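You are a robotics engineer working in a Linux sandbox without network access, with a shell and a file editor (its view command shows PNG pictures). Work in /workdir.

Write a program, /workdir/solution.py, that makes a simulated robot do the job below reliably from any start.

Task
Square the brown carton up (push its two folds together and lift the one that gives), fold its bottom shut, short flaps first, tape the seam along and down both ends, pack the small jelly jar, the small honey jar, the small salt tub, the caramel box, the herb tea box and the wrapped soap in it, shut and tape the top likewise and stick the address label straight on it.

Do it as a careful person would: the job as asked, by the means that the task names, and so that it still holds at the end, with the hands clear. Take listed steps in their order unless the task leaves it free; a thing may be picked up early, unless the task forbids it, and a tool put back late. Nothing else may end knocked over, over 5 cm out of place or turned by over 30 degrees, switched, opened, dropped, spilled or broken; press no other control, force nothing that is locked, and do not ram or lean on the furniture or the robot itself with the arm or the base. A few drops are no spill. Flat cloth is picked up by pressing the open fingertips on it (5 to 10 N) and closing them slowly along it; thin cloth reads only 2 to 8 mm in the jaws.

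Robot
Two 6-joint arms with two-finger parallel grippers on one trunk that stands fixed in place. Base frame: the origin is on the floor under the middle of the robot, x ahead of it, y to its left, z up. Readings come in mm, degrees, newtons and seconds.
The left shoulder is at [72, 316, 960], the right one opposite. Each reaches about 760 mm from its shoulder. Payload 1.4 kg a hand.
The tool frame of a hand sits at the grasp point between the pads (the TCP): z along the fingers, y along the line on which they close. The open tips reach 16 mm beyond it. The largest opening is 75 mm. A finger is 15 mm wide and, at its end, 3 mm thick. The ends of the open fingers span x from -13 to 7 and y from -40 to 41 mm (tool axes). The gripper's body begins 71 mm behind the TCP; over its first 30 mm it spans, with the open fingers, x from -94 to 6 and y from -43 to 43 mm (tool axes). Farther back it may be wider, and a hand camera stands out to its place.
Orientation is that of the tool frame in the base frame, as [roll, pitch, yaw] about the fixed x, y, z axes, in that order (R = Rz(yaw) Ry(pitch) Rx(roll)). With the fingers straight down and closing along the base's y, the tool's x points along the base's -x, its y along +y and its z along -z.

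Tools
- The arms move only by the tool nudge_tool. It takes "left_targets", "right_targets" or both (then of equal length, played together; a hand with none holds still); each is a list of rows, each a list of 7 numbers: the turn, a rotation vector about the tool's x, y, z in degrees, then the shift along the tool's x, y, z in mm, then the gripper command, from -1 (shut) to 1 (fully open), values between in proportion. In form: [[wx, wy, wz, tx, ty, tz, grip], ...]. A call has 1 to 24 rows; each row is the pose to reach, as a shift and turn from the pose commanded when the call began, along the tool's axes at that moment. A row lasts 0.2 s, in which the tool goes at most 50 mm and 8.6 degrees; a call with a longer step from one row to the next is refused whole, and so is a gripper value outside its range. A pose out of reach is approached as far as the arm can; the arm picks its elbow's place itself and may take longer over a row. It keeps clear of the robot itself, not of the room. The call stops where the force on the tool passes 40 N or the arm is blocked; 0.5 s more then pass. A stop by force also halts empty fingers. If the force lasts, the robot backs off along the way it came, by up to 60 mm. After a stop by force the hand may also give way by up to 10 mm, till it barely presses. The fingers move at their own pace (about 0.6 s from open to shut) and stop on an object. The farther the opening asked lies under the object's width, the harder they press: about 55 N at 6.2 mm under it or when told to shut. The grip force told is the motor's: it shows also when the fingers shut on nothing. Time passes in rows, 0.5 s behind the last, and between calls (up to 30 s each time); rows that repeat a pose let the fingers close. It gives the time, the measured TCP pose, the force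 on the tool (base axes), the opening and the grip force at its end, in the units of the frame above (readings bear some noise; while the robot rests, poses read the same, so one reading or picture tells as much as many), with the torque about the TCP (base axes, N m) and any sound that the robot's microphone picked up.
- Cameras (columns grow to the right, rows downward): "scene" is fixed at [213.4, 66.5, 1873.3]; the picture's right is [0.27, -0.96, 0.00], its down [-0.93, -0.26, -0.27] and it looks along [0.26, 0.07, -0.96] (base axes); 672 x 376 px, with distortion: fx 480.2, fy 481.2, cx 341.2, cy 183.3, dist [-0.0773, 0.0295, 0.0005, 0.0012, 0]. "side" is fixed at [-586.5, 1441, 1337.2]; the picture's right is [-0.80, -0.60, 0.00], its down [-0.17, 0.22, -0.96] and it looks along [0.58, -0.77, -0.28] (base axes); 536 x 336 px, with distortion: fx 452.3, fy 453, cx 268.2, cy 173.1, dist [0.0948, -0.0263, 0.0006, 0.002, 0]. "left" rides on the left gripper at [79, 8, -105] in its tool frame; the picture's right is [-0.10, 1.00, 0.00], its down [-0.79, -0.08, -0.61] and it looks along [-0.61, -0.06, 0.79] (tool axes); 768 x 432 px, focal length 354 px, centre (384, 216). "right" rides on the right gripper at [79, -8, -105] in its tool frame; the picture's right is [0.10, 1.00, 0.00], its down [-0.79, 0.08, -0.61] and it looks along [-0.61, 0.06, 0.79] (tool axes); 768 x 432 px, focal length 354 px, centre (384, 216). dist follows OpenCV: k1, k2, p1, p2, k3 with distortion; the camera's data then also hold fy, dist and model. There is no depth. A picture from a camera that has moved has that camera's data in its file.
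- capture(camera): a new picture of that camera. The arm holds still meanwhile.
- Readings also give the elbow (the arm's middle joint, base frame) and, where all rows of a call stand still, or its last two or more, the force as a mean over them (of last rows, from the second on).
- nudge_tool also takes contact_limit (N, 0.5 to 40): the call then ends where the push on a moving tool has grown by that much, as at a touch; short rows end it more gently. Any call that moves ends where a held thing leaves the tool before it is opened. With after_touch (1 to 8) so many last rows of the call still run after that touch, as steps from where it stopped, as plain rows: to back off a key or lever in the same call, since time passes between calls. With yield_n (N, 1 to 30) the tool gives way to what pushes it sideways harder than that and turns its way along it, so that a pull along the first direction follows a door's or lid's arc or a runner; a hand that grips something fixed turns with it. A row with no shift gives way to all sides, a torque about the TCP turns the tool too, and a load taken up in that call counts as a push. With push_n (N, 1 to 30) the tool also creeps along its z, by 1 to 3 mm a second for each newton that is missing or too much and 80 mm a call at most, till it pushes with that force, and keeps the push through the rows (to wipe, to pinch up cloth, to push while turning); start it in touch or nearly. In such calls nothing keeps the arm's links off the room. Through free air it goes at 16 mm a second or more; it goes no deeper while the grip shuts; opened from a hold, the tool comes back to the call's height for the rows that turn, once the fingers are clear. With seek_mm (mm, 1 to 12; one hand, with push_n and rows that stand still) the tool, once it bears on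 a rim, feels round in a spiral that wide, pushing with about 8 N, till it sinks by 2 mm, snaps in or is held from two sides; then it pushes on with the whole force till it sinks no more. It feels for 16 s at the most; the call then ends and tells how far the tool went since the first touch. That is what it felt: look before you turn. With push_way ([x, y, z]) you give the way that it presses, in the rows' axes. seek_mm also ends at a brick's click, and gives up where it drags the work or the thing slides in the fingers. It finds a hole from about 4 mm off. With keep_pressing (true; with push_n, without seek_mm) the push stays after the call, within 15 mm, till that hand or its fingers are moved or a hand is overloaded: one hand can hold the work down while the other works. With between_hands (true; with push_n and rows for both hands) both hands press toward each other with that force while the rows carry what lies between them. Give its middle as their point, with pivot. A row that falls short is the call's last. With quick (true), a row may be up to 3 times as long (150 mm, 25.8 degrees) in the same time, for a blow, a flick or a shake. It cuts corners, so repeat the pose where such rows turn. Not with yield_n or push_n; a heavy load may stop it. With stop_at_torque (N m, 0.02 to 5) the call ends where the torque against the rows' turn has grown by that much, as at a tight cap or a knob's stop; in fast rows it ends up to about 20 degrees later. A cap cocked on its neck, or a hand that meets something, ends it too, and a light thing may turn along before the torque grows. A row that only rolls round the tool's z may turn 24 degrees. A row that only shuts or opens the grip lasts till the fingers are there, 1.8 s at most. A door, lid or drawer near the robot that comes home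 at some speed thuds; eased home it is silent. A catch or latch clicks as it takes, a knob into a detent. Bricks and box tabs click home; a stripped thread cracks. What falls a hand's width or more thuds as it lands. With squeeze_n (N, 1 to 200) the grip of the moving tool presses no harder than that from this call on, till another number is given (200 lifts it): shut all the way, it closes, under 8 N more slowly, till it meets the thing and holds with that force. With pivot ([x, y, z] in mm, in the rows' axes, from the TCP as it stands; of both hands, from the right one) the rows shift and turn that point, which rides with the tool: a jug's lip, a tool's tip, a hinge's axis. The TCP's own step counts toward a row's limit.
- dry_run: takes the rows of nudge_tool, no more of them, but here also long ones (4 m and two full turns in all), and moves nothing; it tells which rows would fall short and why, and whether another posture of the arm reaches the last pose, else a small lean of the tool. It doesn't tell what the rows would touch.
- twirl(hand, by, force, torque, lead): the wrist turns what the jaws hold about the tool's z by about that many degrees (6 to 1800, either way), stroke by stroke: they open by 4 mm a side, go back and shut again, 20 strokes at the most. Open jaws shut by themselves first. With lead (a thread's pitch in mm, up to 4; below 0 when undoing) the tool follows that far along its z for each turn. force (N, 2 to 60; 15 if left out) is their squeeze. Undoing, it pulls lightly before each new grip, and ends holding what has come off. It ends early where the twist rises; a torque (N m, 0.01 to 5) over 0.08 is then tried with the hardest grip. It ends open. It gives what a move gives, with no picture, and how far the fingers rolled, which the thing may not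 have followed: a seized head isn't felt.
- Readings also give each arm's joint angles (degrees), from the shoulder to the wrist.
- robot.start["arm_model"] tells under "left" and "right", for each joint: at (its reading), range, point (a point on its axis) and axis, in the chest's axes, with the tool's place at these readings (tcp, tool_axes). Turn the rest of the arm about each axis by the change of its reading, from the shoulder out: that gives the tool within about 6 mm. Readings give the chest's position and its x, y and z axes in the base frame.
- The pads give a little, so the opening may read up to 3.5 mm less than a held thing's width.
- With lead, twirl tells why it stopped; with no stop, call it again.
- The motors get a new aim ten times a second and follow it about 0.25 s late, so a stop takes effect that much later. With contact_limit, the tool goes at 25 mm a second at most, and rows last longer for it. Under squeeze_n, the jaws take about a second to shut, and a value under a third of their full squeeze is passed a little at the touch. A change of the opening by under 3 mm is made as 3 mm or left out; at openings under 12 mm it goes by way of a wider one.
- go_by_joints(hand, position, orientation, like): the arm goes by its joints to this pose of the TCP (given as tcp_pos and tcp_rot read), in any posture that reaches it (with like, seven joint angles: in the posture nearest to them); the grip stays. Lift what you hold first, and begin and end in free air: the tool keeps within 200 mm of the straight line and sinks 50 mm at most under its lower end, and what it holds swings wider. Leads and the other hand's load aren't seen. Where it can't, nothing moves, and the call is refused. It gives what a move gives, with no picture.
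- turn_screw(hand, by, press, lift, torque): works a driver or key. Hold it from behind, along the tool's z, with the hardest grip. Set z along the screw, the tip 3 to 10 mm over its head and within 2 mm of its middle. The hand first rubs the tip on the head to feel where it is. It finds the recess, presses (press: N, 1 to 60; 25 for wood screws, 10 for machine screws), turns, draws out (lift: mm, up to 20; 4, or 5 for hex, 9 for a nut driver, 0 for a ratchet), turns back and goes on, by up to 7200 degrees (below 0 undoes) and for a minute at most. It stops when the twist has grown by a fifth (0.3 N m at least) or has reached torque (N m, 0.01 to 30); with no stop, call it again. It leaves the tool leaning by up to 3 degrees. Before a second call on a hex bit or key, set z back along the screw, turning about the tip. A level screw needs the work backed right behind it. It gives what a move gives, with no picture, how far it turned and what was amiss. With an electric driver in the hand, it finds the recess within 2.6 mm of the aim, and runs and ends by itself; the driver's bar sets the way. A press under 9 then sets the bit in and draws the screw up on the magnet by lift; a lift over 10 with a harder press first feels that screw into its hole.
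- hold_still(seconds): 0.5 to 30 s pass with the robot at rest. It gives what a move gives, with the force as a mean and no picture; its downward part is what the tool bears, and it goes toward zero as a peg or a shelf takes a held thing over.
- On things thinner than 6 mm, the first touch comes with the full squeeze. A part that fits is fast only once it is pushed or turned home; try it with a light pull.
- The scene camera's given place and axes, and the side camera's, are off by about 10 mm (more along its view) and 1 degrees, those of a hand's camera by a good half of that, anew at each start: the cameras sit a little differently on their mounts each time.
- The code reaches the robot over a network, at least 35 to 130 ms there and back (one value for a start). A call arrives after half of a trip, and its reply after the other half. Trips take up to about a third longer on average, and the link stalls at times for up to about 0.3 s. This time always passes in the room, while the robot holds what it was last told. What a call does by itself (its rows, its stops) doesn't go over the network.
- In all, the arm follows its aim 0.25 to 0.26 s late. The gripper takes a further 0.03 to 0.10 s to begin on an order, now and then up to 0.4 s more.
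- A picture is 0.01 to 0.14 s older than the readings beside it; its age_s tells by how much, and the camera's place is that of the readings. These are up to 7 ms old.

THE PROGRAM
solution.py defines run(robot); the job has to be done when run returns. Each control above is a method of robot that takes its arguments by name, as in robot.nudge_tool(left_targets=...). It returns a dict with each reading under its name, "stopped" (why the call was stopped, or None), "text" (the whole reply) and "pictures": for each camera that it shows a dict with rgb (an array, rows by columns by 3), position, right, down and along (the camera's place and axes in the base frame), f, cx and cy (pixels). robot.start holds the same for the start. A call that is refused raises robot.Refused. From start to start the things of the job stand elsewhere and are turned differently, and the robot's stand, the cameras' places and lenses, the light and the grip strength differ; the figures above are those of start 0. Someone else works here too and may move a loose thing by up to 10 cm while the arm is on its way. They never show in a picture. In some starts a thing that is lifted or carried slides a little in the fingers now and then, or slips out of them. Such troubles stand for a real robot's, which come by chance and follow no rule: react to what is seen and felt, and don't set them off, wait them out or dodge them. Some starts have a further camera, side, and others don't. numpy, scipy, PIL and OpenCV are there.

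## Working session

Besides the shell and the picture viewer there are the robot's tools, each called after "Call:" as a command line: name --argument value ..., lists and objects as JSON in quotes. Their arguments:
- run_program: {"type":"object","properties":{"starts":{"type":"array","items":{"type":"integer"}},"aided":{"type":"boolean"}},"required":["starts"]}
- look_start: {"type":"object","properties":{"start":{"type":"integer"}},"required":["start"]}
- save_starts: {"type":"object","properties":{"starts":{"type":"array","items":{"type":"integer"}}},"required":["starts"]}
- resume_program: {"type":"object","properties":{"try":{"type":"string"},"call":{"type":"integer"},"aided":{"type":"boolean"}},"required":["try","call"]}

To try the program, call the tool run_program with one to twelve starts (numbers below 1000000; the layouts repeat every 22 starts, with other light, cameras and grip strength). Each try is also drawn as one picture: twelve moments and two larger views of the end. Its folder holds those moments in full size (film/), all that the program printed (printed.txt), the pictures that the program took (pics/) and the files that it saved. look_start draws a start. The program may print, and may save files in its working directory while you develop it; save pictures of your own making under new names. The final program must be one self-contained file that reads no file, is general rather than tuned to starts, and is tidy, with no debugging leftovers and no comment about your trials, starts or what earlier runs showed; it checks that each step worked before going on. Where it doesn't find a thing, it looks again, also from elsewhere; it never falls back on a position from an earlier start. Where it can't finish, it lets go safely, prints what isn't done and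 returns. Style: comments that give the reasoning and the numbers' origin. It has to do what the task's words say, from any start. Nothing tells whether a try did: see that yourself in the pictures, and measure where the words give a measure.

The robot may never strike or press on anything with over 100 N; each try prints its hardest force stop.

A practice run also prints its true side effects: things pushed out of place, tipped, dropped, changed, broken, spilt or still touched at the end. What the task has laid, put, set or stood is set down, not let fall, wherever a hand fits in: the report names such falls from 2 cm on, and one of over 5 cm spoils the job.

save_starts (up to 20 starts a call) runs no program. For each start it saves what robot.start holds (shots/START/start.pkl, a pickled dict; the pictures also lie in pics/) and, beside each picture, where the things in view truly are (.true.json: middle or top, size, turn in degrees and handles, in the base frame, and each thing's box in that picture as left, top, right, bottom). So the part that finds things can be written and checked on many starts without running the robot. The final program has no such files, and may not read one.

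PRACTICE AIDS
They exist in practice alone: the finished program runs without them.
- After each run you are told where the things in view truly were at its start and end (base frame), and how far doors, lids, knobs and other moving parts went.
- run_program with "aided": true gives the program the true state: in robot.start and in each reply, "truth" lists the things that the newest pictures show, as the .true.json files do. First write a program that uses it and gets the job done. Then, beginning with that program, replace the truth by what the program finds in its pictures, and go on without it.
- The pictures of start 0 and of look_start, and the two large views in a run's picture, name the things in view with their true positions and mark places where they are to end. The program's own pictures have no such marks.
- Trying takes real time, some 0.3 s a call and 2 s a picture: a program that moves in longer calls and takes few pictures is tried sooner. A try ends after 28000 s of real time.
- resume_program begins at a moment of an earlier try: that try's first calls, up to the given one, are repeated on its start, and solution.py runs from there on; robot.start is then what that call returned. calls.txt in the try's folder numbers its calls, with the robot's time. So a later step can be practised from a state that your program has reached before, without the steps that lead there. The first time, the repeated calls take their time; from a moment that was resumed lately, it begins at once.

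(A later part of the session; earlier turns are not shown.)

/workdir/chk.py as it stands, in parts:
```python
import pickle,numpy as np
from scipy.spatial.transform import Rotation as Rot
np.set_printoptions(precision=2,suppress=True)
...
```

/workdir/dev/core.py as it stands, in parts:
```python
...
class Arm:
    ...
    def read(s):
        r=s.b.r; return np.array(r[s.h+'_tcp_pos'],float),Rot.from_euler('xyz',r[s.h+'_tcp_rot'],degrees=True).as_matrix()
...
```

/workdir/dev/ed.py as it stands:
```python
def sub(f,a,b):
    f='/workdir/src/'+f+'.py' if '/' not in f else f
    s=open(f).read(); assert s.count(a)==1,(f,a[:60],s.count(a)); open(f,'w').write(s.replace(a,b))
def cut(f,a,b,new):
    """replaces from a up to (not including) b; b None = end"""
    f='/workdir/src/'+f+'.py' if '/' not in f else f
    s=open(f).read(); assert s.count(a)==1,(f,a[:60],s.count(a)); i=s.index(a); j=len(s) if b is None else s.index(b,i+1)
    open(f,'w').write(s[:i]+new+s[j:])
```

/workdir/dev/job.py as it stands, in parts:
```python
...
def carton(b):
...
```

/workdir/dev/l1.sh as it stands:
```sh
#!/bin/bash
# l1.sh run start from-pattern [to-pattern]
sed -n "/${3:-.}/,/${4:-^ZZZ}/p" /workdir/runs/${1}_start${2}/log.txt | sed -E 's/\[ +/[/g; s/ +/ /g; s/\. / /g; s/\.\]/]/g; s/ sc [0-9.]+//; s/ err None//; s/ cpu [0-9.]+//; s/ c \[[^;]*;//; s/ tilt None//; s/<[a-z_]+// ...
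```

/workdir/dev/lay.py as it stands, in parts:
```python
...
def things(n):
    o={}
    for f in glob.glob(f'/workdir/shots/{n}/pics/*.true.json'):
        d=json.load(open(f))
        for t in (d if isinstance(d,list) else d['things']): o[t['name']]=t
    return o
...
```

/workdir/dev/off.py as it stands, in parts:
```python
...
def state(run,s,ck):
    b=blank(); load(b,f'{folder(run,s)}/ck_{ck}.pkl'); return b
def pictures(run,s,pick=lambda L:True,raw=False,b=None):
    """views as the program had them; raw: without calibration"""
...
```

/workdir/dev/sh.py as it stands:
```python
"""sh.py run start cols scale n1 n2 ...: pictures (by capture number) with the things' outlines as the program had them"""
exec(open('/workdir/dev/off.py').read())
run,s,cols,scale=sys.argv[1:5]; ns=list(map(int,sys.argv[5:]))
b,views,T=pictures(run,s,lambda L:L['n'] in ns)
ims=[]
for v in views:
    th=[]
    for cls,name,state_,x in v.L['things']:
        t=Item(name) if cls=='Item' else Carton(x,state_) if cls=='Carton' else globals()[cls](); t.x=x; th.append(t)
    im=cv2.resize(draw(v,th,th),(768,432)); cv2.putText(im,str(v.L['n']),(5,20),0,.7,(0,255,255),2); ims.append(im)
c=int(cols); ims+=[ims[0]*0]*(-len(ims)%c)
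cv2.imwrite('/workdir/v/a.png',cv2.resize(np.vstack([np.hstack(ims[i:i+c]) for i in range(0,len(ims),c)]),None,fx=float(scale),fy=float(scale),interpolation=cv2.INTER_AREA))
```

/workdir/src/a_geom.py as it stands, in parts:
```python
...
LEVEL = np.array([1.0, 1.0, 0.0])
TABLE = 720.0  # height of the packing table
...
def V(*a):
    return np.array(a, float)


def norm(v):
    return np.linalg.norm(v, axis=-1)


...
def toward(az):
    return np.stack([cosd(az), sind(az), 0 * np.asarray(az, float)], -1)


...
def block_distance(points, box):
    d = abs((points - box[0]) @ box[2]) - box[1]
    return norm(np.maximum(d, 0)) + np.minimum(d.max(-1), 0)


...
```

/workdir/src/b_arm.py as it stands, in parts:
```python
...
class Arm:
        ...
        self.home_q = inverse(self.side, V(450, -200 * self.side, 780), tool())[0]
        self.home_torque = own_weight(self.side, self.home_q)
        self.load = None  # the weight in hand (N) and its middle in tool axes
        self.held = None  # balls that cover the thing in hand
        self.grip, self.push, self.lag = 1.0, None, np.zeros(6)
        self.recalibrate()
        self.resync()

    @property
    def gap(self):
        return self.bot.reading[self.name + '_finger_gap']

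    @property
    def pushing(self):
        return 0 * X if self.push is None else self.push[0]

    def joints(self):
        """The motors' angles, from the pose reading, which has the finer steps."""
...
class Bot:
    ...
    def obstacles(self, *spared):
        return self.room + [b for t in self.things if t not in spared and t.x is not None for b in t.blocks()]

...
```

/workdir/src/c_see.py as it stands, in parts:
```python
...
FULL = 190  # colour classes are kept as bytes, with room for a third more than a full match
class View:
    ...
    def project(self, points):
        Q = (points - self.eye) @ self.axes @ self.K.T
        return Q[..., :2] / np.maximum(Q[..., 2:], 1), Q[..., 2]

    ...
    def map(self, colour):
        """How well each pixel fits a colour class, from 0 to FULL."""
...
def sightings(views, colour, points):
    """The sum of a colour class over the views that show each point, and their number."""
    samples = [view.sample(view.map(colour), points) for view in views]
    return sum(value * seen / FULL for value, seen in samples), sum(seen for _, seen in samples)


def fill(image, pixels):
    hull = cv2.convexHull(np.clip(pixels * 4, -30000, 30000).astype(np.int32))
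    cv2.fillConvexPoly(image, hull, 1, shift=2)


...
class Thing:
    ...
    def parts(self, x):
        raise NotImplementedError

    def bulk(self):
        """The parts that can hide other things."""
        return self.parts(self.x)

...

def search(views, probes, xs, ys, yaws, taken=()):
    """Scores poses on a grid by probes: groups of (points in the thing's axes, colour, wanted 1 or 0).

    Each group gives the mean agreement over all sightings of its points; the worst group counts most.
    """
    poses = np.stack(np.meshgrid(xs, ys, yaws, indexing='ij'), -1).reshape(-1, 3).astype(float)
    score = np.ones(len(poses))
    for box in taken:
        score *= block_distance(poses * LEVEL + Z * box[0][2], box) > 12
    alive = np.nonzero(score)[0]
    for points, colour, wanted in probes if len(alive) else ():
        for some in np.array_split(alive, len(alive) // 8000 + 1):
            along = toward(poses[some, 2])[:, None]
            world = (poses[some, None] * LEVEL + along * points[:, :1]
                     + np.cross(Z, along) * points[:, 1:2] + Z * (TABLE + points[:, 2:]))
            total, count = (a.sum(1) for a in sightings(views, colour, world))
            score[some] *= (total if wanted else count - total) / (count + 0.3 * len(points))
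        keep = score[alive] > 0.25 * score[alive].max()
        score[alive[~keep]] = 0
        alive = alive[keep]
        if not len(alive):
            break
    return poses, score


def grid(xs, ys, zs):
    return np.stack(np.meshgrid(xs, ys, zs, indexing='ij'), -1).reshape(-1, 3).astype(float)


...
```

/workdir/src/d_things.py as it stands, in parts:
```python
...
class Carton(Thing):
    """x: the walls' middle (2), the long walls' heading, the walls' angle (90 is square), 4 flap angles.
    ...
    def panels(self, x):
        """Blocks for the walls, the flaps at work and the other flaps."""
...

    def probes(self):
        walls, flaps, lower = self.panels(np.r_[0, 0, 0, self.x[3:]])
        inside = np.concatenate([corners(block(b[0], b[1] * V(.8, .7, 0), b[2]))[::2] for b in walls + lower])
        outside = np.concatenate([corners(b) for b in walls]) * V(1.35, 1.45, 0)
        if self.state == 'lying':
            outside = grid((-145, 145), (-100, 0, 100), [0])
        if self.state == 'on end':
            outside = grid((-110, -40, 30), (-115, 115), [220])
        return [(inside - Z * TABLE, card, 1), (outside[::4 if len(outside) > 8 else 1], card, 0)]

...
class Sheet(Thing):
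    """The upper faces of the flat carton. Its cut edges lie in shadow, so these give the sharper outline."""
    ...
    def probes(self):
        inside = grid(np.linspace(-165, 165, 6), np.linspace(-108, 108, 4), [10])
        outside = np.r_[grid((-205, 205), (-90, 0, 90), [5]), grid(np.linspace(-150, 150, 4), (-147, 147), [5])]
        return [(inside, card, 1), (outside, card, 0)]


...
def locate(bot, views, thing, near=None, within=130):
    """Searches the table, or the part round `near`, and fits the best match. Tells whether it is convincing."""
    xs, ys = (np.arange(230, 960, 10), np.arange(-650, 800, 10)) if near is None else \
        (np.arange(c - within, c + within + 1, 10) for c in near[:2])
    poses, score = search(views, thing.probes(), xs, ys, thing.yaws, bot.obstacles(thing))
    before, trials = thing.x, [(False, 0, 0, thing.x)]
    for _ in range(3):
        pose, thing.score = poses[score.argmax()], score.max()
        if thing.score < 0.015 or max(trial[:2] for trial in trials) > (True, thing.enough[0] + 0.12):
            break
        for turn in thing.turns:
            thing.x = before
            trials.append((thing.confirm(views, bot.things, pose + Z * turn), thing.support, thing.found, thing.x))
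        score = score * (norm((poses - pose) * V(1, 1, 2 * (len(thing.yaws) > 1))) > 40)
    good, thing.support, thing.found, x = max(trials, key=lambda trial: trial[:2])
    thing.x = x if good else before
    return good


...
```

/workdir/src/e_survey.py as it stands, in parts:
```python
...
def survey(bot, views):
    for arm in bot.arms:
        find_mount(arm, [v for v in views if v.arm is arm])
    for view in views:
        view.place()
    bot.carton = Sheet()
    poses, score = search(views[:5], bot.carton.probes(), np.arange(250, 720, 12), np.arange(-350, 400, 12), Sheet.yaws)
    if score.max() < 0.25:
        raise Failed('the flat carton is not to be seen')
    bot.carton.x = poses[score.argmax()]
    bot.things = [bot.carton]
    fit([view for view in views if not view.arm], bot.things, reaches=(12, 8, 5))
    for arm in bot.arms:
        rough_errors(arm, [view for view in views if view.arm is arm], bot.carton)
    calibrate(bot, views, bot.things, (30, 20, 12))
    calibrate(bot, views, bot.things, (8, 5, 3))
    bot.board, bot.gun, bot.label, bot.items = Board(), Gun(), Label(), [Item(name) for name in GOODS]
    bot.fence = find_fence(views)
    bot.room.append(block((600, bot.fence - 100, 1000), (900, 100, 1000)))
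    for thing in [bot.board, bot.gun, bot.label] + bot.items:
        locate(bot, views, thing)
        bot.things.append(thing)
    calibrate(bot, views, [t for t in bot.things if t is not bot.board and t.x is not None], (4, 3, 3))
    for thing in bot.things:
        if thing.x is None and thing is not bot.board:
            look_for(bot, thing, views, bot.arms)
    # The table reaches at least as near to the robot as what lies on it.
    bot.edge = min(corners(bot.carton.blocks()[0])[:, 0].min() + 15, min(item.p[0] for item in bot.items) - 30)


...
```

```bash
cd /workdir; export OMP_NUM_THREADS=1; cat > /tmp/e1.py <<'E'
exec(open('/workdir/dev/ed.py').read())
sub('c_see','''    def bulk(self):
        """The parts that can hide other things."""
''','''    def search(self, views, poses):
        """Scores poses by the thing's probes: groups of (points in its axes, colour, wanted 1 or 0).

        Each group gives the mean agreement over all sightings of its points; the worst group counts most.
        """
        score, alive = np.ones(len(poses)), np.arange(len(poses))
        for points, colour, wanted in self.probes():
            for some in np.array_split(alive, len(alive) // 8000 + 1):
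                along = toward(poses[some, 2])[:, None]
                world = (poses[some, None] * LEVEL + along * points[:, :1]
                         + np.cross(Z, along) * points[:, 1:2] + Z * (TABLE + points[:, 2:]))
                total, count = (a.sum(1) for a in sightings(views, colour, world))
                score[some] *= (total if wanted else count - total) / (count + 0.3 * len(points))
            keep = score[alive] >= 0.25 * score[alive].max()
            score[alive[~keep]] = 0
            alive = alive[keep]
        return score

    def bulk(self):
        """The parts that can hide other things."""
''')
cut('c_see','def search(views, probes','def grid(','')
sub('e_survey','''    poses, score = search(views[:5], bot.carton.probes(), np.arange(250, 720, 12), np.arange(-350, 400, 12), Sheet.yaws)
''','''    poses = grid(np.arange(250, 720, 12), np.arange(-350, 400, 12), Sheet.yaws)
    score = bot.carton.search(views[:5], poses)
''')
sub('d_things','''    poses, score = search(views, thing.probes(), xs, ys, thing.yaws, bot.obstacles(thing))
    before, trials''','''    poses = grid(xs, ys, thing.yaws)
    for box in bot.obstacles(thing):
        poses = poses[block_distance(poses * LEVEL + Z * box[0][2], box) > 12]
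    score = thing.search(views, poses)
    before, trials''')
cut('d_things','''    def probes(self):
        walls, flaps, lower = self.panels(np.r_[0, 0, 0''','''    @property
    def top(self)''','''    def search(self, views, poses):
        """Scores poses by how much more card than anything else the carton's hull covers in the pictures."""
        hull = np.concatenate(self.parts(np.r_[0, 0, 0, self.x[3:]])) - Z * TABLE
        hull, score = hull[ConvexHull(hull.round(-1)).vertices], np.zeros(len(poses))
        along = toward(poses[:, 2])[:, None]
        hulls = poses[:, None] * LEVEL + along * hull[:, :1] + np.cross(Z, along) * hull[:, 1:2] + Z * (TABLE + hull[:, 2:])
        for view in views:
            gain = cv2.resize((view.map(card) / FULL - 0.5) * (view.hidden == 0), None, fx=1 / 8, fy=1 / 8, interpolation=cv2.INTER_AREA)
            pixels, depth = view.project(hulls)
            area = (view.K[0, 0] * 200 / 8 / max(300, norm(self.p - view.eye))) ** 2
            for i in np.nonzero(depth.min(1) > 20)[0]:
                mask = np.zeros(gain.shape, np.uint8)
                fill(mask, (pixels[i] - 3.5) / 8)
                score[i] += gain[mask > 0].sum() / area
        return score

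''')
sub('a_geom','from scipy.spatial.transform import Rotation','from scipy.spatial import ConvexHull\nfrom scipy.spatial.transform import Rotation')
E
python3 /tmp/e1.py; cat > dev/rec.py <<'E'
"""tests locate on the pictures of recognise calls"""
exec(open('/workdir/dev/off.py').read())
import re
rng=np.random.default_rng(1)
for d in sorted(glob.glob('/workdir/runs/%s_*'%sys.argv[1])):
    run,s=int(d.split('/')[-1][:3]),d.split('start')[-1]
    if len(sys.argv)>2 and s not in sys.argv[2:]: continue
    n=0; ck=None
    for l in open(d+'/log.txt'):
        m=re.match(r'#(\d+)',l)
        if m: n=int(m[1])
        if l.startswith('CKPT'): ck=l.split()[1]
        m=re.match(r' *recognise (\w+(?: \w+)?) (\[.*?\]) \[(.*)\]',l)
        if m:
            x=V(*map(float,m[3].split())); b=state(run,s,ck); b,views,T=pictures(run,s,lambda L:n<L['n']<=n+3,b=b)
            for t,(_,_,_,tx) in zip(b.things,views[0].L['things']): t.x=tx
            c=Carton(x+np.r_[rng.uniform(-70,70,2),rng.uniform(-25,25),np.zeros(5)],m[1]); b.things[0]=b.carton=c
            t0=time.process_time(); ok=locate(b,views,c,c.x)
            print(s,n,m[1],m[2],ok,round(c.support,2),round(c.score,2),(c.x-x).round(),round(time.process_time()-t0,1))
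E
python3 dev/rec.py 102 3 5 7 12 10
```

```text
10 124 lying [0.76] True 0.95 1.43 [ 4. -2.  1.  0.  2. -1. -1.  0.] 0.6
10 251 on flaps [0.83, 0.72, 0.71] True 0.83 1.79 [-0.  0. -0. -0. -0.  0.  0.  0.] 0.6
10 346 on flaps [0.75] True 0.75 1.64 [-0.  0. -0.  0. -2.  1. -0. -1.] 0.6
10 382 on end [0.71, 0.51] True 0.69 1.38 [ 0.  0.  0. -0.  1.  0. -0. -1.] 0.6
12 115 lying [0.88] True 0.85 1.05 [-0. -0.  0. -0.  1.  0. -1. -0.] 0.6
12 230 on flaps [0.78, 0.66, 0.8] True 0.89 1.48 [ 0.  1.  1.  0.  0. -1. -1. -0.] 0.5
12 256 on flaps [0.0, -0.05, -0.05] True 0.88 1.25 [-1. -1.  1.  0. -1. -1.  1.  7.] 0.6
3 114 lying [0.89] True 0.88 1.45 [-0.  0. -0.  1.  0.  0. -0. -0.] 0.6
3 220 on flaps [0.87, 0.76, 0.73] True 0.87 1.95 [-0.  0.  0.  0. -3. -5.  0. -0.] 0.6
3 326 on flaps [0.72, 0.6] True 0.7 1.56 [ 0.  0. -0. -0. -3. -6.  0.  1.] 0.6
3 362 on end [0.0, -0.05] True 0.76 1.36 [-3.  6.  4.  3.  1.  1.  6.  1.] 0.5
5 115 lying [0.0, -0.05] True 0.89 1.5 [ 8. 21.  1. 13.  1.  1. -6. -2.] 0.6
7 124 lying [0.96] True 0.96 1.26 [ 0. -0. -0.  0. -1. -0. -3.  0.] 0.6
7 229 on flaps [0.9, 0.76, 0.74] True 0.9 1.48 [-0.  0. -0.  0.  1. -1.  0.  1.] 0.6
7 337 on flaps [0.74, 0.6] True 0.74 1.5 [-0. -0. -0.  0. -0.  0.  1. -0.] 0.6
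7 453 on flaps [0.47, -0.05] True 0.79 1.54 [-11.  10.   0. -11.  -1.  -4.   2.  -6.] 0.6
7 518 on flaps [0.0, 0.49] True 0.47 0.93 [ 1.  4. -0.  0.  2. -1. -0. -0.] 0.8
```

```bash
cd /workdir; for s in 4; do echo "=== $s"; grep places runs/102_start$s/log.txt; dev/l1.sh 102 $s "CKPT stand" "CKPT seal" | grep -v "^ r " | cut -c1-150; done
```

```text
=== 4
places [ 435.  -95. -106.] [480. -45. -32.] [440. -35. -32.] [500. -55. -32.] [480. -55. -32.] [460.   5. -32.] [ 491. -480.   47.] None
CKPT stand call 115 t 180
#116 go | l [340 123 917] e[-1 3 -1] f[0.5 -0.2 0.5] g0
#117 push_off | l [342 122 868] e[1 3 0] f[0.7 -0.3 -3.3] g0
#118 push_off | l [357 114 868] e[-2 0 1] f[0.5 -0.2 -1.3] g0
#119 push_off | l [363 114 869] e[-1 1 1] f[0.6 -0.3 -1.5] g0
#120 push_off | l [368 112 867] e[-2 1 -1] f[0.6 -0.4 -1.1] g0
#121 push_off | l [370 111 867] e[1 0 -1] f[0.6 -0.3 -0.7] g0
#122 push_off | l [341 124 955] e[0 4 -3] f[-0.2 -0.3 4.5] g0
 saw carton [470 -13 -109 89 1 1 0 1] moved 9 sup 0.94/381 cin [426, -1, 798] yaw -109.0; bb=2 bw=91 lw=89 rw=89
#126 go | r [306 -328 985] e[1 -1 -1] f[-0.4 0 1.5] g75
 dq [-2.2 -1.1 0.4 3.7 1.3 0.7]
#127 go | l [379 143 878] e[-3 6 -1] f[6.2 -1.9 -5.5] g45
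 saw carton [471 -12 -109 89 -1 1 1 -0] moved 1 sup 0.72/419 cin [426, -1, 798] yaw -109.0; bb=2 bw=91 lw=89
#131 seize_flap | l [378 144 758] e[-4 6 -1] f[3.6 -1.6 -2.8] g45
#132 seize_flap | l [411 132 748] e[-1 5 -1] f[4 -1.6 -4.8] g45
#133 seize_flap | l [411 132 747] e[-1 5 -2] f[2.3 -0.9 -2.7] g2
#135 stand | l [320 -9 963] e[0 0 5] f[-0.3 0 -0.5] g2
#136 stand | l [320 -9 960] e[0 0 15] f[-0.2 -1.9 -3.2] g2
#137 stand | l [320 -6 960] e[1 4 0] f[-0.2 -0.9 -0.4] g2
CKPT fold call 137 t 206
#138 go | r [555 -122 1014] e[-2 -1 0] f[0.9 0.3 -0.7] g0
 saw carton [435 -34 -38 91 -0 0 -1 2] moved 5 sup 0.84/195 cin [440, -35, 892] yaw -38.0; bb=-1 bw=88 lw=92 rw=92
#141 fold_far | r [547 -122 958] e[-1 -1 -1] f[0.3 0.3 0.7] g0
#142 fold_far | r [533 -112 954] e[-1 -1 -4] f[-0.5 0.6 0.4] g0 | l [322 -6 960] e[2 3 0] f[0.4 -1.4 -0.3] g2
#143 fold_far | r [520 -104 953] e[-1 -3 -4] f[-2.6 1.2 0.3] g0 | l [321 -6 959] e[1 4 -1] f[1.1 -1.9 -0.4] g2
#144 fold_far | r [510 -92 953] e[2 -1 1] f[-2.6 1.8 0.1] g0 | l [317 -4 960] e[-2 5 0] f[2.1 -2.9 -0.9] g2
#145 fold_far | r [497 -83 946] e[1 -1 2] f[-2.6 1.8 -0.1] g0 | l [316 -3 960] e[-3 6 0] f[2.4 -3 -0.9] g2
#146 fold_far | r [491 -75 937] e[5 0 5] f[-3.2 2.3 -1.4] g0 | l [317 -4 959] e[-2 5 0] f[2.3 -3.2 -0.6] g2
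#147 fold_far | r [482 -69 926] e[2 1 5] f[-2.2 2.1 -3.2] g0 | l [317 -3 959] e[-2 6 0] f[2.3 -3 -0.8] g2
#148 fold_far | r [470 -65 908] e[-6 2 -1] f[-0.2 1.4 -5.3] g0 | l [317 -4 959] e[-2 5 0] f[1.6 -2.7 -0.7] g2
#149 fold_far | r [470 -66 889] e[-4 0 -7] f[1.8 1.1 -5.6] g0 | l [317 -4 959] e[-3 5 -1] f[-0 -1.9 -0.1] g2
#150 fold_far | r [473 -69 881] e[-2 -2 -1] f[3.3 0.8 -6.1] g0 | l [317 -3 960] e[-2 6 0] f[-0.3 -1.5 -0.7] g2
#151 fold_far | r [478 -71 869] e[0 -1 0] f[5 0.8 -6.8] g0 | l [317 -5 960] e[-3 4 0] f[-0.9 -0.9 0 ] g2
#152 fold_far | r [539 -111 912] e[2 1 0] f[-0.2 0 -0.5] g0 | l [320 -6 959] e[1 3 -1] f[-0.1 -0.7 -0.2] g2
#153 fold_short | l [320 -6 960] e[1 3 0] f[-0.1 -0.7 -0.3] g37
#154 lift | l [323 -9 1006] e[1 2 -4] f[0.2 -0.3 0.7] g37
 glance [435 -34 -38 91 63 0 -1 2] moved 0 sup 0.43/223 cin [442, -31, 891] yaw -36.0; bb=-1 lb=1 rb=63 bw=90 rw=90
#158 bend_near | l [366 90 993] e[2 2 0] f[0.4 -0.2 2.7] g74 | r [539 -111 913] e[3 0 1] f[-0.8 -0.3 -0 ] g0
#159 bend_near | l [369 87 953] e[0 3 4] f[0.5 -0.4 -2.4] g74 | r [536 -110 886] e[0 2 4] f[1.8 0.8 -4 ] g0
#160 bend_near | l [381 76 949] e[2 1 0] f[1 -1.7 -2.8] g74 | r [537 -110 887] e[1 2 5] f[0.1 1.9 -6 ] g0
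#161 bend_near | l [391 67 945] e[-1 -1 -3] f[1.8 -2.1 -1.3] g74 | r [538 -110 888] e[1 2 5] f[-1.1 2.5 -7.1] g0
#162 bend_near | l [399 59 946] e[-4 1 2] f[2.7 -2.6 -3 ] g74 | r [538 -109 888] e[2 2 5] f[-1 2.5 -7.2] g0
#163 bend_near | l [412 51 935] e[-2 0 -2] f[2.6 -2 -3.2] g74 | r [538 -109 888] e[2 2 5] f[-1.4 2.8 -7.7] g0
#164 bend_near | l [420 45 921] e[0 -1 -6] f[3 -1.9 -3.4] g74 | r [538 -109 888] e[2 2 5] f[-1.2 2.7 -7.4] g0
#165 bend_near | l [424 44 913] e[-1 1 -1] f[2.2 -1.6 -5.4] g74 | r [537 -109 887] e[1 2 5] f[-0.2 1.7 -5.6] g0
#166 bend_near | l [425 41 900] e[-1 -1 -1] f[1.4 -0.8 -5.7] g74 | r [537 -110 886] e[0 2 4] f[0.5 1.1 -4.5] g0
#167 bend_near | l [426 42 900] e[0 0 6] f[1 -0.9 -8.4] g74 | r [537 -111 886] e[1 1 4] f[1 0.6 -3.2] g0
#168 press_down | l [426 42 901] e[1 0 7] f[1 -1.4 -10.5] g74
#169 press_down | l [426 42 902] e[0 0 7] f[1 -1.9 -12.5] g74
#170 press_down | l [427 42 902] e[1 0 7] f[1 -2.4 -14.4] g75
#171 press_down | l [427 43 903] e[1 1 8] f[0.9 -2.8 -16.7] g75
 TRUE lb=90 rb=63 bw=91 lw=89 rw=89
#173 bend_near | l [407 59 944] e[0 3 -1] f[-0 -0.1 -0.6] g74 | r [496 -81 944] e[2 0 1] f[-1.7 -0.6 1.7] g0 CLEAR-5
#174 press_short | l [397 91 941] e[2 4 1] f[0.8 -1.2 -1.2] g60
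 glance [443 -35 -36 85 66 55 -0 1] moved 8 sup 0.63/246 cin [438, -32, 891] yaw -36.0; lb=50 rb=63 bw=91 lw=89 rw=89
#178 press_short | l [415 80 926] e[-1 5 -2] f[1.9 -1.9 -2.6] g52 | r [503 -75 941] e[0 0 1] f[-0.4 -0.3 -0.2] g0
#179 press_short | l [426 69 923] e[3 0 2] f[1.4 -2 -2.8] g52 | r [494 -69 930] e[-1 0 1] f[1.6 0.6 -2 ] g0
#180 press_short | l [428 67 918] e[3 0 3] f[2.2 -3.1 -6.1] g52 | r [496 -65 924] e[6 -1 6] f[1.5 1.2 -3 ] g0
#181 press_short | l [430 63 908] e[2 -2 -1] f[0.6 -2 -7 ] g52 | r [478 -68 889] e[-8 -6 -17] f[-0.6 0.6 -3 ] g0
#182 press_short | l [427 64 903] e[-1 0 -1] f[-0.3 -1.2 -9.1] g52 | r [479 -67 887] e[-7 -6 -10] f[-0.1 1.1 -1.1] g0
#183 press_short | l [428 63 903] e[0 -1 2] f[-0.5 -0.6 -10.3] g52 | r [482 -61 887] e[-4 -1 -3] f[1 1.5 -1.7] g0
#184 press_short | l [427 63 897] e[-1 0 -4] f[-1 0.1 -9 ] g52 | r [484 -59 888] e[-2 2 -2] f[1.2 1.1 -1.3] g0
 TRUE cin [442, -38, 891] yaw -37.0; bb=-1 fb=-1 lb=114 rb=101 bw=93 lw=87 rw=87
#186 fold_short | l [432 61 899] e[5 -2 2] f[-1.1 0.5 -0.6] g52
#187 fold_short | l [393 90 938] e[1 1 0] f[-0.8 0.1 0.9] g52
#188 lift | l [392 91 1005] e[0 2 -3] f[-1.8 0.8 3.1] g52 | r [484 -61 957] e[-2 -1 -3] f[-2.2 -1 3.2] g0
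 saw carton [447 -37 -36 88 64 53 -0 -1] moved 5 sup 0.64/267 cin [442, -38, 891] yaw -37.0; bb=-1 fb=-1 lb=59 rb=63 bw=93 lw=87 rw=87
#192 bend_near | l [374 86 993] e[-1 3 0] f[-0.1 -0.1 0.1] g74 | r [548 -115 910] e[-2 -2 -2] f[1.5 0.6 -1.2] g0
#193 bend_near | l [378 82 949] e[-1 3 -1] f[0.2 -0.3 -2 ] g74 | r [547 -113 882] e[-3 0 -1] f[1.6 0.9 -3.6] g0
#194 bend_near | l [401 68 953] e[10 -2 3] f[-0 -1.3 -2.1] g74 | r [548 -111 882] e[-2 2 0] f[0.1 1.6 -5 ] g0
#195 bend_near | l [411 55 949] e[9 -6 0] f[-0.7 -0.8 -1.1] g74 | r [548 -111 882] e[-2 2 0] f[0.1 1.6 -5.1] g0
#196 bend_near | l [414 51 942] e[1 -1 -3] f[-0.9 -0.4 -1.3] g74 | r [547 -113 881] e[-3 0 -1] f[1.4 0.7 -3.2] g0
#197 bend_near | l [419 47 933] e[-4 3 -4] f[-0.6 -0.3 -1.5] g74 | r [548 -113 881] e[-2 0 -1] f[1.4 0.6 -2.9] g0
#198 bend_near | l [427 41 924] e[-2 2 -2] f[0.1 -1 -2.5] g74 | r [548 -113 881] e[-2 0 -1] f[1.3 0.6 -2.9] g0
#199 bend_near | l [432 39 912] e[-1 3 -1] f[-0.6 -0.9 -4.9] g74 | r [548 -113 881] e[-2 0 -1] f[1.3 0.6 -2.8] g0
#200 bend_near | l [433 37 900] e[-2 2 -1] f[-1.4 -0.5 -5.3] g74 | r [547 -113 881] e[-2 0 -1] f[1.2 0.6 -2.8] g0
#201 bend_near | l [433 37 900] e[-2 2 6] f[-1.5 -1 -7.6] g74 | r [547 -113 881] e[-2 0 -1] f[1.2 0.6 -2.8] g0
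 TRUE fb=-1 lb=89 rb=63 bw=92 lw=88 rw=88
#203 bend_near | l [417 50 944] e[1 1 -2] f[0.2 0.3 -0.1] g74 | r [511 -80 941] e[1 1 -2] f[-1.7 -0.7 2.1] g0 CLEAR-7
#204 press_short | l [409 82 939] e[2 1 -1] f[-0.8 0.6 1.8] g60
 glance [448 -37 -35 83 66 55 0 -0] moved 1 sup 0.56/219 cin [442, -38, 891] yaw -37.0; fb=-1 lb=59 rb=63 bw=92 lw=88 rw=88
#208 press_short | l [419 74 925] e[-1 3 -3] f[1.1 -1.1 -1.3] g52 | r [509 -76 941] e[-1 -1 1] f[0.4 0.1 -0.4] g0
#209 press_short | l [427 66 920] e[0 1 -1] f[1.8 -1.9 -2.3] g52 | r [503 -68 932] e[1 1 2] f[1.5 0.6 -1.3] g0
#210 press_short | l [430 63 914] e[1 1 0] f[2.3 -2.6 -4.8] g52 | r [500 -65 921] e[3 -1 3] f[1.2 0.8 -2.2] g0
#211 press_short | l [432 62 908] e[0 1 -1] f[2.1 -2.7 -7.2] g52 | r [488 -69 891] e[-6 -7 -15] f[-0 0.7 -3.3] g0
#212 press_short | l [430 62 900] e[-2 2 -5] f[0.6 -1.6 -8.2] g52 | r [487 -64 889] e[-6 -3 -8] f[0.6 1.3 -2.5] g0
#213 press_short | l [430 61 897] e[-2 2 -4] f[-0.5 -0.8 -7.5] g52 | r [489 -62 888] e[-4 -1 -2] f[1.8 1.8 -3.2] g0
#214 press_short | l [428 60 895] e[-4 1 -5] f[-0.8 -0.2 -6 ] g52 | r [491 -59 889] e[-2 2 -2] f[2.2 1.5 -3.1] g0
 TRUE cin [443, -39, 891] yaw -37.0; bb=-1 fb=-1 lb=112 rb=102 bw=93 lw=87 rw=87
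#216 twist_left | l [429 61 896] e[-5 1 -5] f[-0.9 0.8 -3.9] g40
#217 twist_left | l [435 62 900] e[4 9 0] f[-5.5 -1.8 1.4] g8
#218 lift | r [493 -61 977] e[-1 0 -3] f[-2.1 -0.8 2.8] g0
#219 twist_left | l [434 55 900] e[3 2 1] f[-2.4 -0.2 -1.1] g6
 TRUE cin [450, -45, 891] yaw -33.0; bb=48 fb=-1 lb=98 rb=97 bw=93 lw=87
CKPT long call 220 t 275
#221 go | r [415 -138 991] e[0 1 -4] f[-0.1 -0.3 0.8] g0
 glance [447 -46 -33 83 87 90 48 -1] moved 8 sup 0.70/116 cin [450, -45, 891] yaw -33.0; bb=48 fb=-1 lb=98 rb=96 bw=93 lw=87
#224 sweep_right<> | r [423 -140 960] e[0 0 3] f[0.8 -0.4 -2.9] g0
#225 sweep_right<> | r [429 -128 952] e[1 3 -5] f[0.6 1.3 -0.4] g0 | l [434 55 902] e[2 2 2] f[-0.5 -2.8 -2.8] g6
#226 sweep_right<> | r [433 -120 951] e[1 2 -5] f[0.9 2.8 0.8] g0 | l [433 57 900] e[1 3 0] f[-0.7 -4.6 -2.6] g6
#227 sweep_right<> | r [441 -114 952] e[4 -2 -2] f[0.5 4 1.2] g0 | l [433 60 900] e[2 6 1] f[-5.7 -0.5 1.1] g6
#228 sweep_right<> | r [453 -98 952] e[7 -1 4] f[0.1 4.9 -0.1] g0 | l [436 67 900] e[4 11 1] f[-6.3 -0.8 2.3] g5
#229 sweep_right<> | r [455 -90 943] e[-2 -11 4] f[0.2 6.1 -2.2] g0 | l [436 68 900] e[4 12 0] f[-4.3 -2.3 1.4] g5
#230 sweep_right<> | r [463 -76 930] e[0 -5 3] f[0.5 6.6 -5.8] g0 | l [436 68 900] e[3 12 0] f[-3.3 -4.1 0.6] g5
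#231 sweep_right<> | r [467 -70 918] e[1 -3 3] f[-0.3 5.7 -8.8] g0 | l [435 68 900] e[3 12 0] f[-1.5 -4.8 -0.3] g5
 ! 232 right hand : row 1 (row 1: the arm would meet the other arm; short by 6.0 mm and 1.0 degrees)
#232 sweep_right<> | r [465 -64 900] e[0 0 0] f[-1.5 4.9 -9.6] g0 | l [435 64 899] e[0 0 0] f[-0.6 -4.3 -1.1] g5
#233 sweep_right<> | r [467 -70 904] e[2 -2 4] f[0.3 0.4 -13.9] g0 | l [435 63 901] e[3 8 2] f[-0.7 -1.6 -1.8] g5
 TRUE cin [456, -35, 891] yaw -29.0; bb=37 fb=90 lb=93 rb=90 bw=93 lw=87 rw=87
#235 fold_long | r [467 -73 904] e[0 -2 1] f[-0.6 0.2 -8.4] g0
#236 fold_long | l [435 65 900] e[0 1 -1] f[-0.3 0.3 0.5] g4
#237 fold_long | l [439 70 905] e[3 6 4] f[-1.1 -0.5 0.5] g24
#238 fold_long | l [375 69 922] e[-3 1 -19] f[-7.5 1.3 10.2] g25
 dq [-3.6 0.5 2.3 9.1 3.7 -3.2]
#239 go | l [435 58 966] e[-9 21 -20] f[1.5 -3.2 0.7] g2
 anchored [-3.7 1.2 0.7 9.4 3.8 -3.6] 295
#241 bend_long | l [445 51 956] e[-2 10 -1] f[3.2 -5.8 -1.8] g2
#242 bend_long | l [441 38 952] e[2 10 1] f[2.4 -8.9 -3.2] g2
#243 bend_long | l [435 24 950] e[3 6 7] f[2.8 -13.2 -8.5] g3
#244 bend_long | l [437 18 941] e[9 8 6] f[2.3 -14.2 -10.7] g3
#245 bend_long | l [437 19 928] e[13 14 4] f[0.9 -14.7 -10.7] g3
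#246 bend_long | l [437 19 928] e[15 18 16] f[1.8 -16.7 -12.7] g3
#247 bend_long | l [439 21 910] e[18 22 11] f[0 -15 -11.6] g3
#248 bend_long | l [440 22 913] e[19 22 13] f[-0.3 -4.2 -14.8] g3
 TRUE cin [485, -71, 890] yaw -16.0; bb=-2 fb=48 lb=89 rb=85 ft=15 bw=93 lw=87
#250 lift | l [427 48 970] e[6 47 -18] f[-2.9 -6.4 3.1] g3 | r [456 -107 973] e[-10 -35 -19] f[0.5 5.4 4.3] g0
#251 go | l [306 232 988] e[0 -1 1] f[-0.3 -0.2 -0.2] g75
#252 go | r [302 -233 986] e[-5 0 -1] f[-0.4 -0.2 1.1] g75
 anchored [-0.7 -1.6 1.8 0.5 -0.2 -0.2] 310
 recognise on flaps [0.79, 0.66, 0.74] [387 -55 23 87 87 85 67 50]
CKPT seal call 256 t 310
```

```bash
cd /workdir; export OMP_NUM_THREADS=1; dev/l1.sh 102 8 "CKPT long" "CKPT seal" | grep -v "^ r " | cut -c1-150; for s in 0 2 3 6 7 10 11 12; do echo "== $s";  dev/l1.sh 102 $s "CKPT long" "CKPT seal" | grep -E "fold_long|TRUE|recogn" | cut -c1-120; done; python3 dev/sh.py 102 4 3 0.6 215 220 223 234 249 253 254 255
```

```text
CKPT long call 214 t 293
#215 go | r [457 -155 996] e[1 0 1] f[0.7 -0.6 -2.3] g0
 glance [484 -54 -35 87 89 90 52 -1] moved 4 sup 0.82/171 cin [482, -50, 891] yaw -36.0; bb=50 fb=-1 lb=102 rb=99 lt=1 bw=93 lw=87
#218 sweep_right<> | r [462 -153 959] e[2 -2 2] f[0.4 -0.2 -1.2] g0
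#219 sweep_right<> | r [468 -142 956] e[3 1 -1] f[0.4 1.8 -0.4] g0 | l [466 47 899] e[0 1 0] f[1.5 -4.1 -2.5] g7
#220 sweep_right<> | r [474 -133 955] e[4 0 -1] f[0.7 3.6 -0.3] g0 | l [466 47 899] e[0 1 0] f[-0.5 -4.7 -2.1] g7
#221 sweep_right<> | r [481 -124 953] e[4 0 -1] f[0.6 4.6 -0.7] g0 | l [467 49 899] e[0 2 -1] f[-6.1 1 0.7] g6
#222 sweep_right<> | r [485 -115 951] e[1 -4 3] f[0.9 5.4 -1.8] g0 | l [468 53 900] e[0 5 0] f[-8.7 3.4 2.9] g5
#223 sweep_right<> | r [491 -99 941] e[-2 -2 2] f[0.6 5.3 -4.5] g0 | l [468 53 900] e[0 5 0] f[-8 2.2 2.7] g5
#224 sweep_right<> | r [499 -89 926] e[0 1 -1] f[0.7 4.6 -6.3] g0 | l [468 53 899] e[0 5 0] f[-5.5 -0.2 1.5] g5
#225 sweep_right<> | r [501 -85 912] e[0 1 -2] f[0 3.1 -8 ] g0 | l [467 52 899] e[0 5 -1] f[-2.5 -1.2 0.2] g5
#226 sweep_right<> | r [502 -84 906] e[-1 1 3] f[-0.3 1.8 -10.4] g0 | l [468 53 899] e[1 5 -1] f[-1.2 -0.4 -0 ] g5
#227 sweep_right<> | r [502 -84 907] e[-2 0 7] f[-0.3 0.3 -15.6] g0 | l [469 54 899] e[1 6 0] f[-1.1 1.1 0.2] g5
 TRUE cin [486, -44, 891] yaw -35.0; bb=37 fb=90 lb=95 rb=90 bw=93 lw=87 rw=87
#229 fold_long | r [502 -86 905] e[0 -2 -1] f[-0.3 0.3 -8.2] g0
#230 fold_long | l [468 55 899] e[0 1 0] f[-0.5 0.4 0.8] g5
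#231 fold_long | l [472 60 904] e[3 5 5] f[1.3 -1.2 -1.8] g25
#232 fold_long | l [406 57 922] e[-6 -3 -18] f[-5.4 2.9 7.7] g25
 dq [-1.4 0.2 0.9 17.1 -0.1 -3.6]
#233 go | l [458 47 964] e[-21 17 -21] f[6.8 -5.1 -2.8] g3
#234 bend_long | l [469 39 949] e[-12 6 -7] f[10.2 -7.4 -4.2] g3
#235 bend_long | l [472 25 943] e[-1 4 -8] f[9.4 -8.7 -4.5] g3
#236 bend_long | l [469 17 940] e[3 6 -3] f[7.2 -10.8 -6.1] g3
#237 bend_long | l [465 10 937] e[4 7 3] f[7.4 -12 -7.8] g3
#238 bend_long | l [468 -5 929] e[10 -3 5] f[4.7 -9.9 -6.9] g3
#239 bend_long | l [464 -8 926] e[9 -2 13] f[5 -9.9 -8.9] g3
#240 bend_long | l [464 -11 924] e[10 -3 24] f[8.9 -12 -13.8] g3
#241 bend_long | l [466 -10 926] e[12 -2 26] f[4.7 -4.5 -17.7] g3
 TRUE cin [512, -107, 891] yaw -22.0; bb=-5 fb=90 lb=90 rb=90 bw=93 lw=87 rw=87
#243 lift | l [451 -1 978] e[-3 7 -10] f[-1.6 0.4 3.2] g3 | r [505 -89 996] e[3 -5 0] f[-0.2 0.9 -0.9] g0
#244 go | l [307 233 987] e[1 0 1] f[-0.4 -0.2 0.1] g75
#245 go | r [309 -234 987] e[2 -1 0] f[-0.2 0.3 0.3] g75
 recognise on flaps [0.8, 0.72, 0.78] [454 -81 -18 88 91 86 51 57]
CKPT seal call 248 t 327
== 0
 TRUE cin [474, -36, 891] yaw -37.0; bb=36 fb=90 lb=91 rb=90 bw=93 lw=87 rw=87
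#213 fold_long | r [494 -81 905] e[0 -2 0] f[-0.1 0.6 -8.6] g0
#214 fold_long | l [461 64 900] e[0 1 0] f[-0.7 0.5 0.6] g4
#215 fold_long | l [464 67 906] e[3 4 5] f[0.4 -0.5 -1.3] g25
#216 fold_long | l [405 74 943] e[0 -1 2] f[-0.8 0.3 0.7] g25
 TRUE cin [460, -39, 891] yaw -30.0; bb=90 fb=90 lb=90 rb=90 bw=92 lw=88 rw=88
 recognise on flaps [0.82, 0.7, 0.65] [466 -41 -29 87 90 87 50 58]
== 2
 TRUE cin [488, -37, 891] yaw -27.0; bb=37 fb=90 lb=93 rb=90 bw=93 lw=87 rw=87
#246 fold_long | r [507 -69 905] e[0 -1 0] f[-0.4 -0 -8.5] g0
#247 fold_long | l [457 62 899] e[0 1 0] f[-0.3 0.3 0.3] g4
#248 fold_long | l [460 66 904] e[2 6 5] f[0.7 -0.9 -1.7] g25
#249 fold_long | l [396 60 916] e[-4 -2 -23] f[-6.6 2.3 8.4] g23
 TRUE bb=-4 fb=90 lb=90 rb=90 ft=7 bw=93 lw=87 rw=87
 recognise on flaps [0.79, 0.67, 0.84] [510 -92 -25 88 89 87 12 56]
 TRUE cin [508, -91, 891] yaw -24.0; bb=6 fb=90 lb=90 rb=90 bw=92 lw=88 rw=88
 TRUE cin [507, -93, 891] yaw -24.0; bb=90 fb=90 lb=90 rb=90 bw=92 lw=88 rw=88
 recognise on flaps [0.87, 0.73, 0.75] [512 -93 -24 87 86 88 52 58]
== 3
 TRUE cin [481, -26, 891] yaw -28.0; bb=36 fb=90 lb=90 rb=90 bw=93 lw=87 rw=87
#204 fold_long | r [494 -66 905] e[0 -1 1] f[0.2 0.3 -9.1] g0
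#205 fold_long | l [452 69 901] e[-1 2 -1] f[-0.2 0.2 0.5] g3
#206 fold_long | l [456 74 907] e[2 7 4] f[1.1 -1 -1.8] g25
#207 fold_long | l [397 67 945] e[1 -1 2] f[-1.8 0.3 1.5] g25
 TRUE cin [479, -31, 891] yaw -28.0; bb=90 fb=90 lb=90 rb=90 bw=93 lw=87 rw=87
 recognise on flaps [0.87, 0.76, 0.73] [486 -30 -28 87 83 83 52 58]
== 6
 TRUE cin [484, -37, 891] yaw -33.0; bb=37 fb=90 lb=94 rb=90 bw=93 lw=87 rw=87
#204 fold_long | r [497 -74 905] e[0 -1 0] f[-0 0.3 -8.9] g0
#205 fold_long | l [462 64 900] e[0 2 0] f[-0.5 0.3 0.5] g4
#206 fold_long | l [465 69 905] e[3 6 5] f[0.6 -1 -1.5] g25
#207 fold_long | l [400 68 919] e[-6 -1 -21] f[-4.7 1.7 6.6] g23
 TRUE cin [518, -61, 890] yaw -18.0; fb=49 lb=89 rb=85 ft=10 bw=93 lw=87
 recognise on flaps [0.72, 0.57, 0.79] [429 -32 15 88 92 82 4 52]
 TRUE cin [422, -28, 891] yaw 16.0; fb=90 lb=90 rb=90 ft=8 bw=93 lw=87
 TRUE cin [424, -33, 890] yaw 16.0; bb=90 fb=90 lb=90 rb=90 lt=1 bw=93 lw=87
== 7
 TRUE cin [483, -16, 891] yaw -29.0; bb=37 fb=90 lb=90 rb=90 bw=93 lw=87 rw=87
#213 fold_long | r [498 -54 904] e[-1 -2 0] f[0 0.5 -8.9] g0
#214 fold_long | l [456 84 901] e[0 2 0] f[-1.1 0.3 1.2] g4
#215 fold_long | l [459 89 906] e[3 6 5] f[0.5 -0.9 -1.9] g24
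#216 fold_long | l [400 85 941] e[1 0 -1] f[-3.2 0.7 2.3] g25
 TRUE cin [471, -19, 891] yaw -22.0; bb=90 fb=90 lb=90 rb=90 bw=92 lw=88 rw=88
 recognise on flaps [0.9, 0.76, 0.74] [477 -18 -22 88 89 87 52 61]
== 10
 TRUE cin [496, -30, 891] yaw -33.0; bb=36 fb=90 lb=90 rb=90 bw=93 lw=87 rw=87
#235 fold_long | r [505 -75 904] e[-2 -3 1] f[0.4 0.7 -9.7] g0
#236 fold_long | l [473 67 902] e[0 3 -1] f[-1.4 0.4 1.6] g3
#237 fold_long | l [475 71 907] e[2 7 4] f[0.9 -1.1 -1.3] g25
#238 fold_long | l [418 71 944] e[2 2 0] f[-4.1 0.5 2.9] g25
 TRUE cin [493, -36, 891] yaw -33.0; bb=90 fb=90 lb=90 rb=90 bw=93 lw=87 rw=87
 recognise on flaps [0.83, 0.72, 0.71] [499 -38 -33 88 88 84 52 58]
== 11
 TRUE cin [469, -37, 891] yaw -33.0; bb=35 fb=90 lb=90 rb=90 bw=93 lw=87 rw=87
#224 fold_long | r [492 -78 904] e[1 -2 1] f[-0 0.6 -8.8] g0
#225 fold_long | l [450 61 903] e[1 2 0] f[-1.4 0.3 1.4] g3
#226 fold_long | l [453 64 909] e[3 5 6] f[-0.8 -0.5 0.2] g25
#227 fold_long | l [392 64 944] e[0 0 1] f[-2.3 0.4 2.1] g25
 TRUE cin [467, -40, 891] yaw -33.0; bb=90 fb=90 lb=90 rb=90 bw=93 lw=87 rw=87
 recognise on flaps [0.85, 0.78, 0.68] [475 -40 -33 88 88 86 53 58]
 TRUE cin [500, -49, 728] yaw 146.0; fb=90 bt=35 ft=90 lt=90 rt=90 bw=91 lw=89 rw=89
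#606 fold_long | r [524 -91 831] e[0 -3 0] f[0 0.7 -8.4] g0
#607 fold_long | l [477 55 830] e[0 1 -1] f[-1.1 0.3 1.5] g3
#608 fold_long | l [481 56 835] e[4 2 5] f[0.1 -0.5 -1.4] g25
#609 fold_long | l [420 63 869] e[0 3 -1] f[-3.9 0.4 3.5] g25
 TRUE cin [500, -49, 728] yaw 146.0; lb=90 bt=90 ft=90 lt=90 rt=90 bw=91 lw=89 rw=89
 recognise upright [0.93, 0.8, 0.82] [504 -46 -34 91 86 85 50 53]
== 12
 TRUE cin [472, -52, 891] yaw -35.0; bb=36 fb=90 lb=92 rb=90 bw=93 lw=87 rw=87
#214 fold_long | r [485 -86 905] e[0 -2 1] f[-0.2 0.6 -9.1] g0
#215 fold_long | l [454 52 900] e[0 1 0] f[-0.3 0.4 0.4] g4
#216 fold_long | l [458 57 905] e[4 5 5] f[0.7 -1 -1.3] g25
#217 fold_long | l [392 62 916] e[-5 -1 -23] f[-6.6 2.4 7.9] g26
 TRUE bb=-3 fb=90 lb=90 rb=90 ft=8 bw=93 lw=87 rw=87
 recognise on flaps [0.78, 0.66, 0.8] [490 -109 -26 88 88 87 13 56]
 TRUE cin [486, -111, 891] yaw -25.0; bb=6 fb=90 lb=90 rb=90 ft=1 bw=92 lw=88
 TRUE cin [485, -112, 891] yaw -25.0; bb=90 fb=90 lb=90 rb=90 bw=92 lw=88
 recognise on flaps [0.0, -0.05, -0.05] [490 -109 -26 88 88 88 51 51]
```

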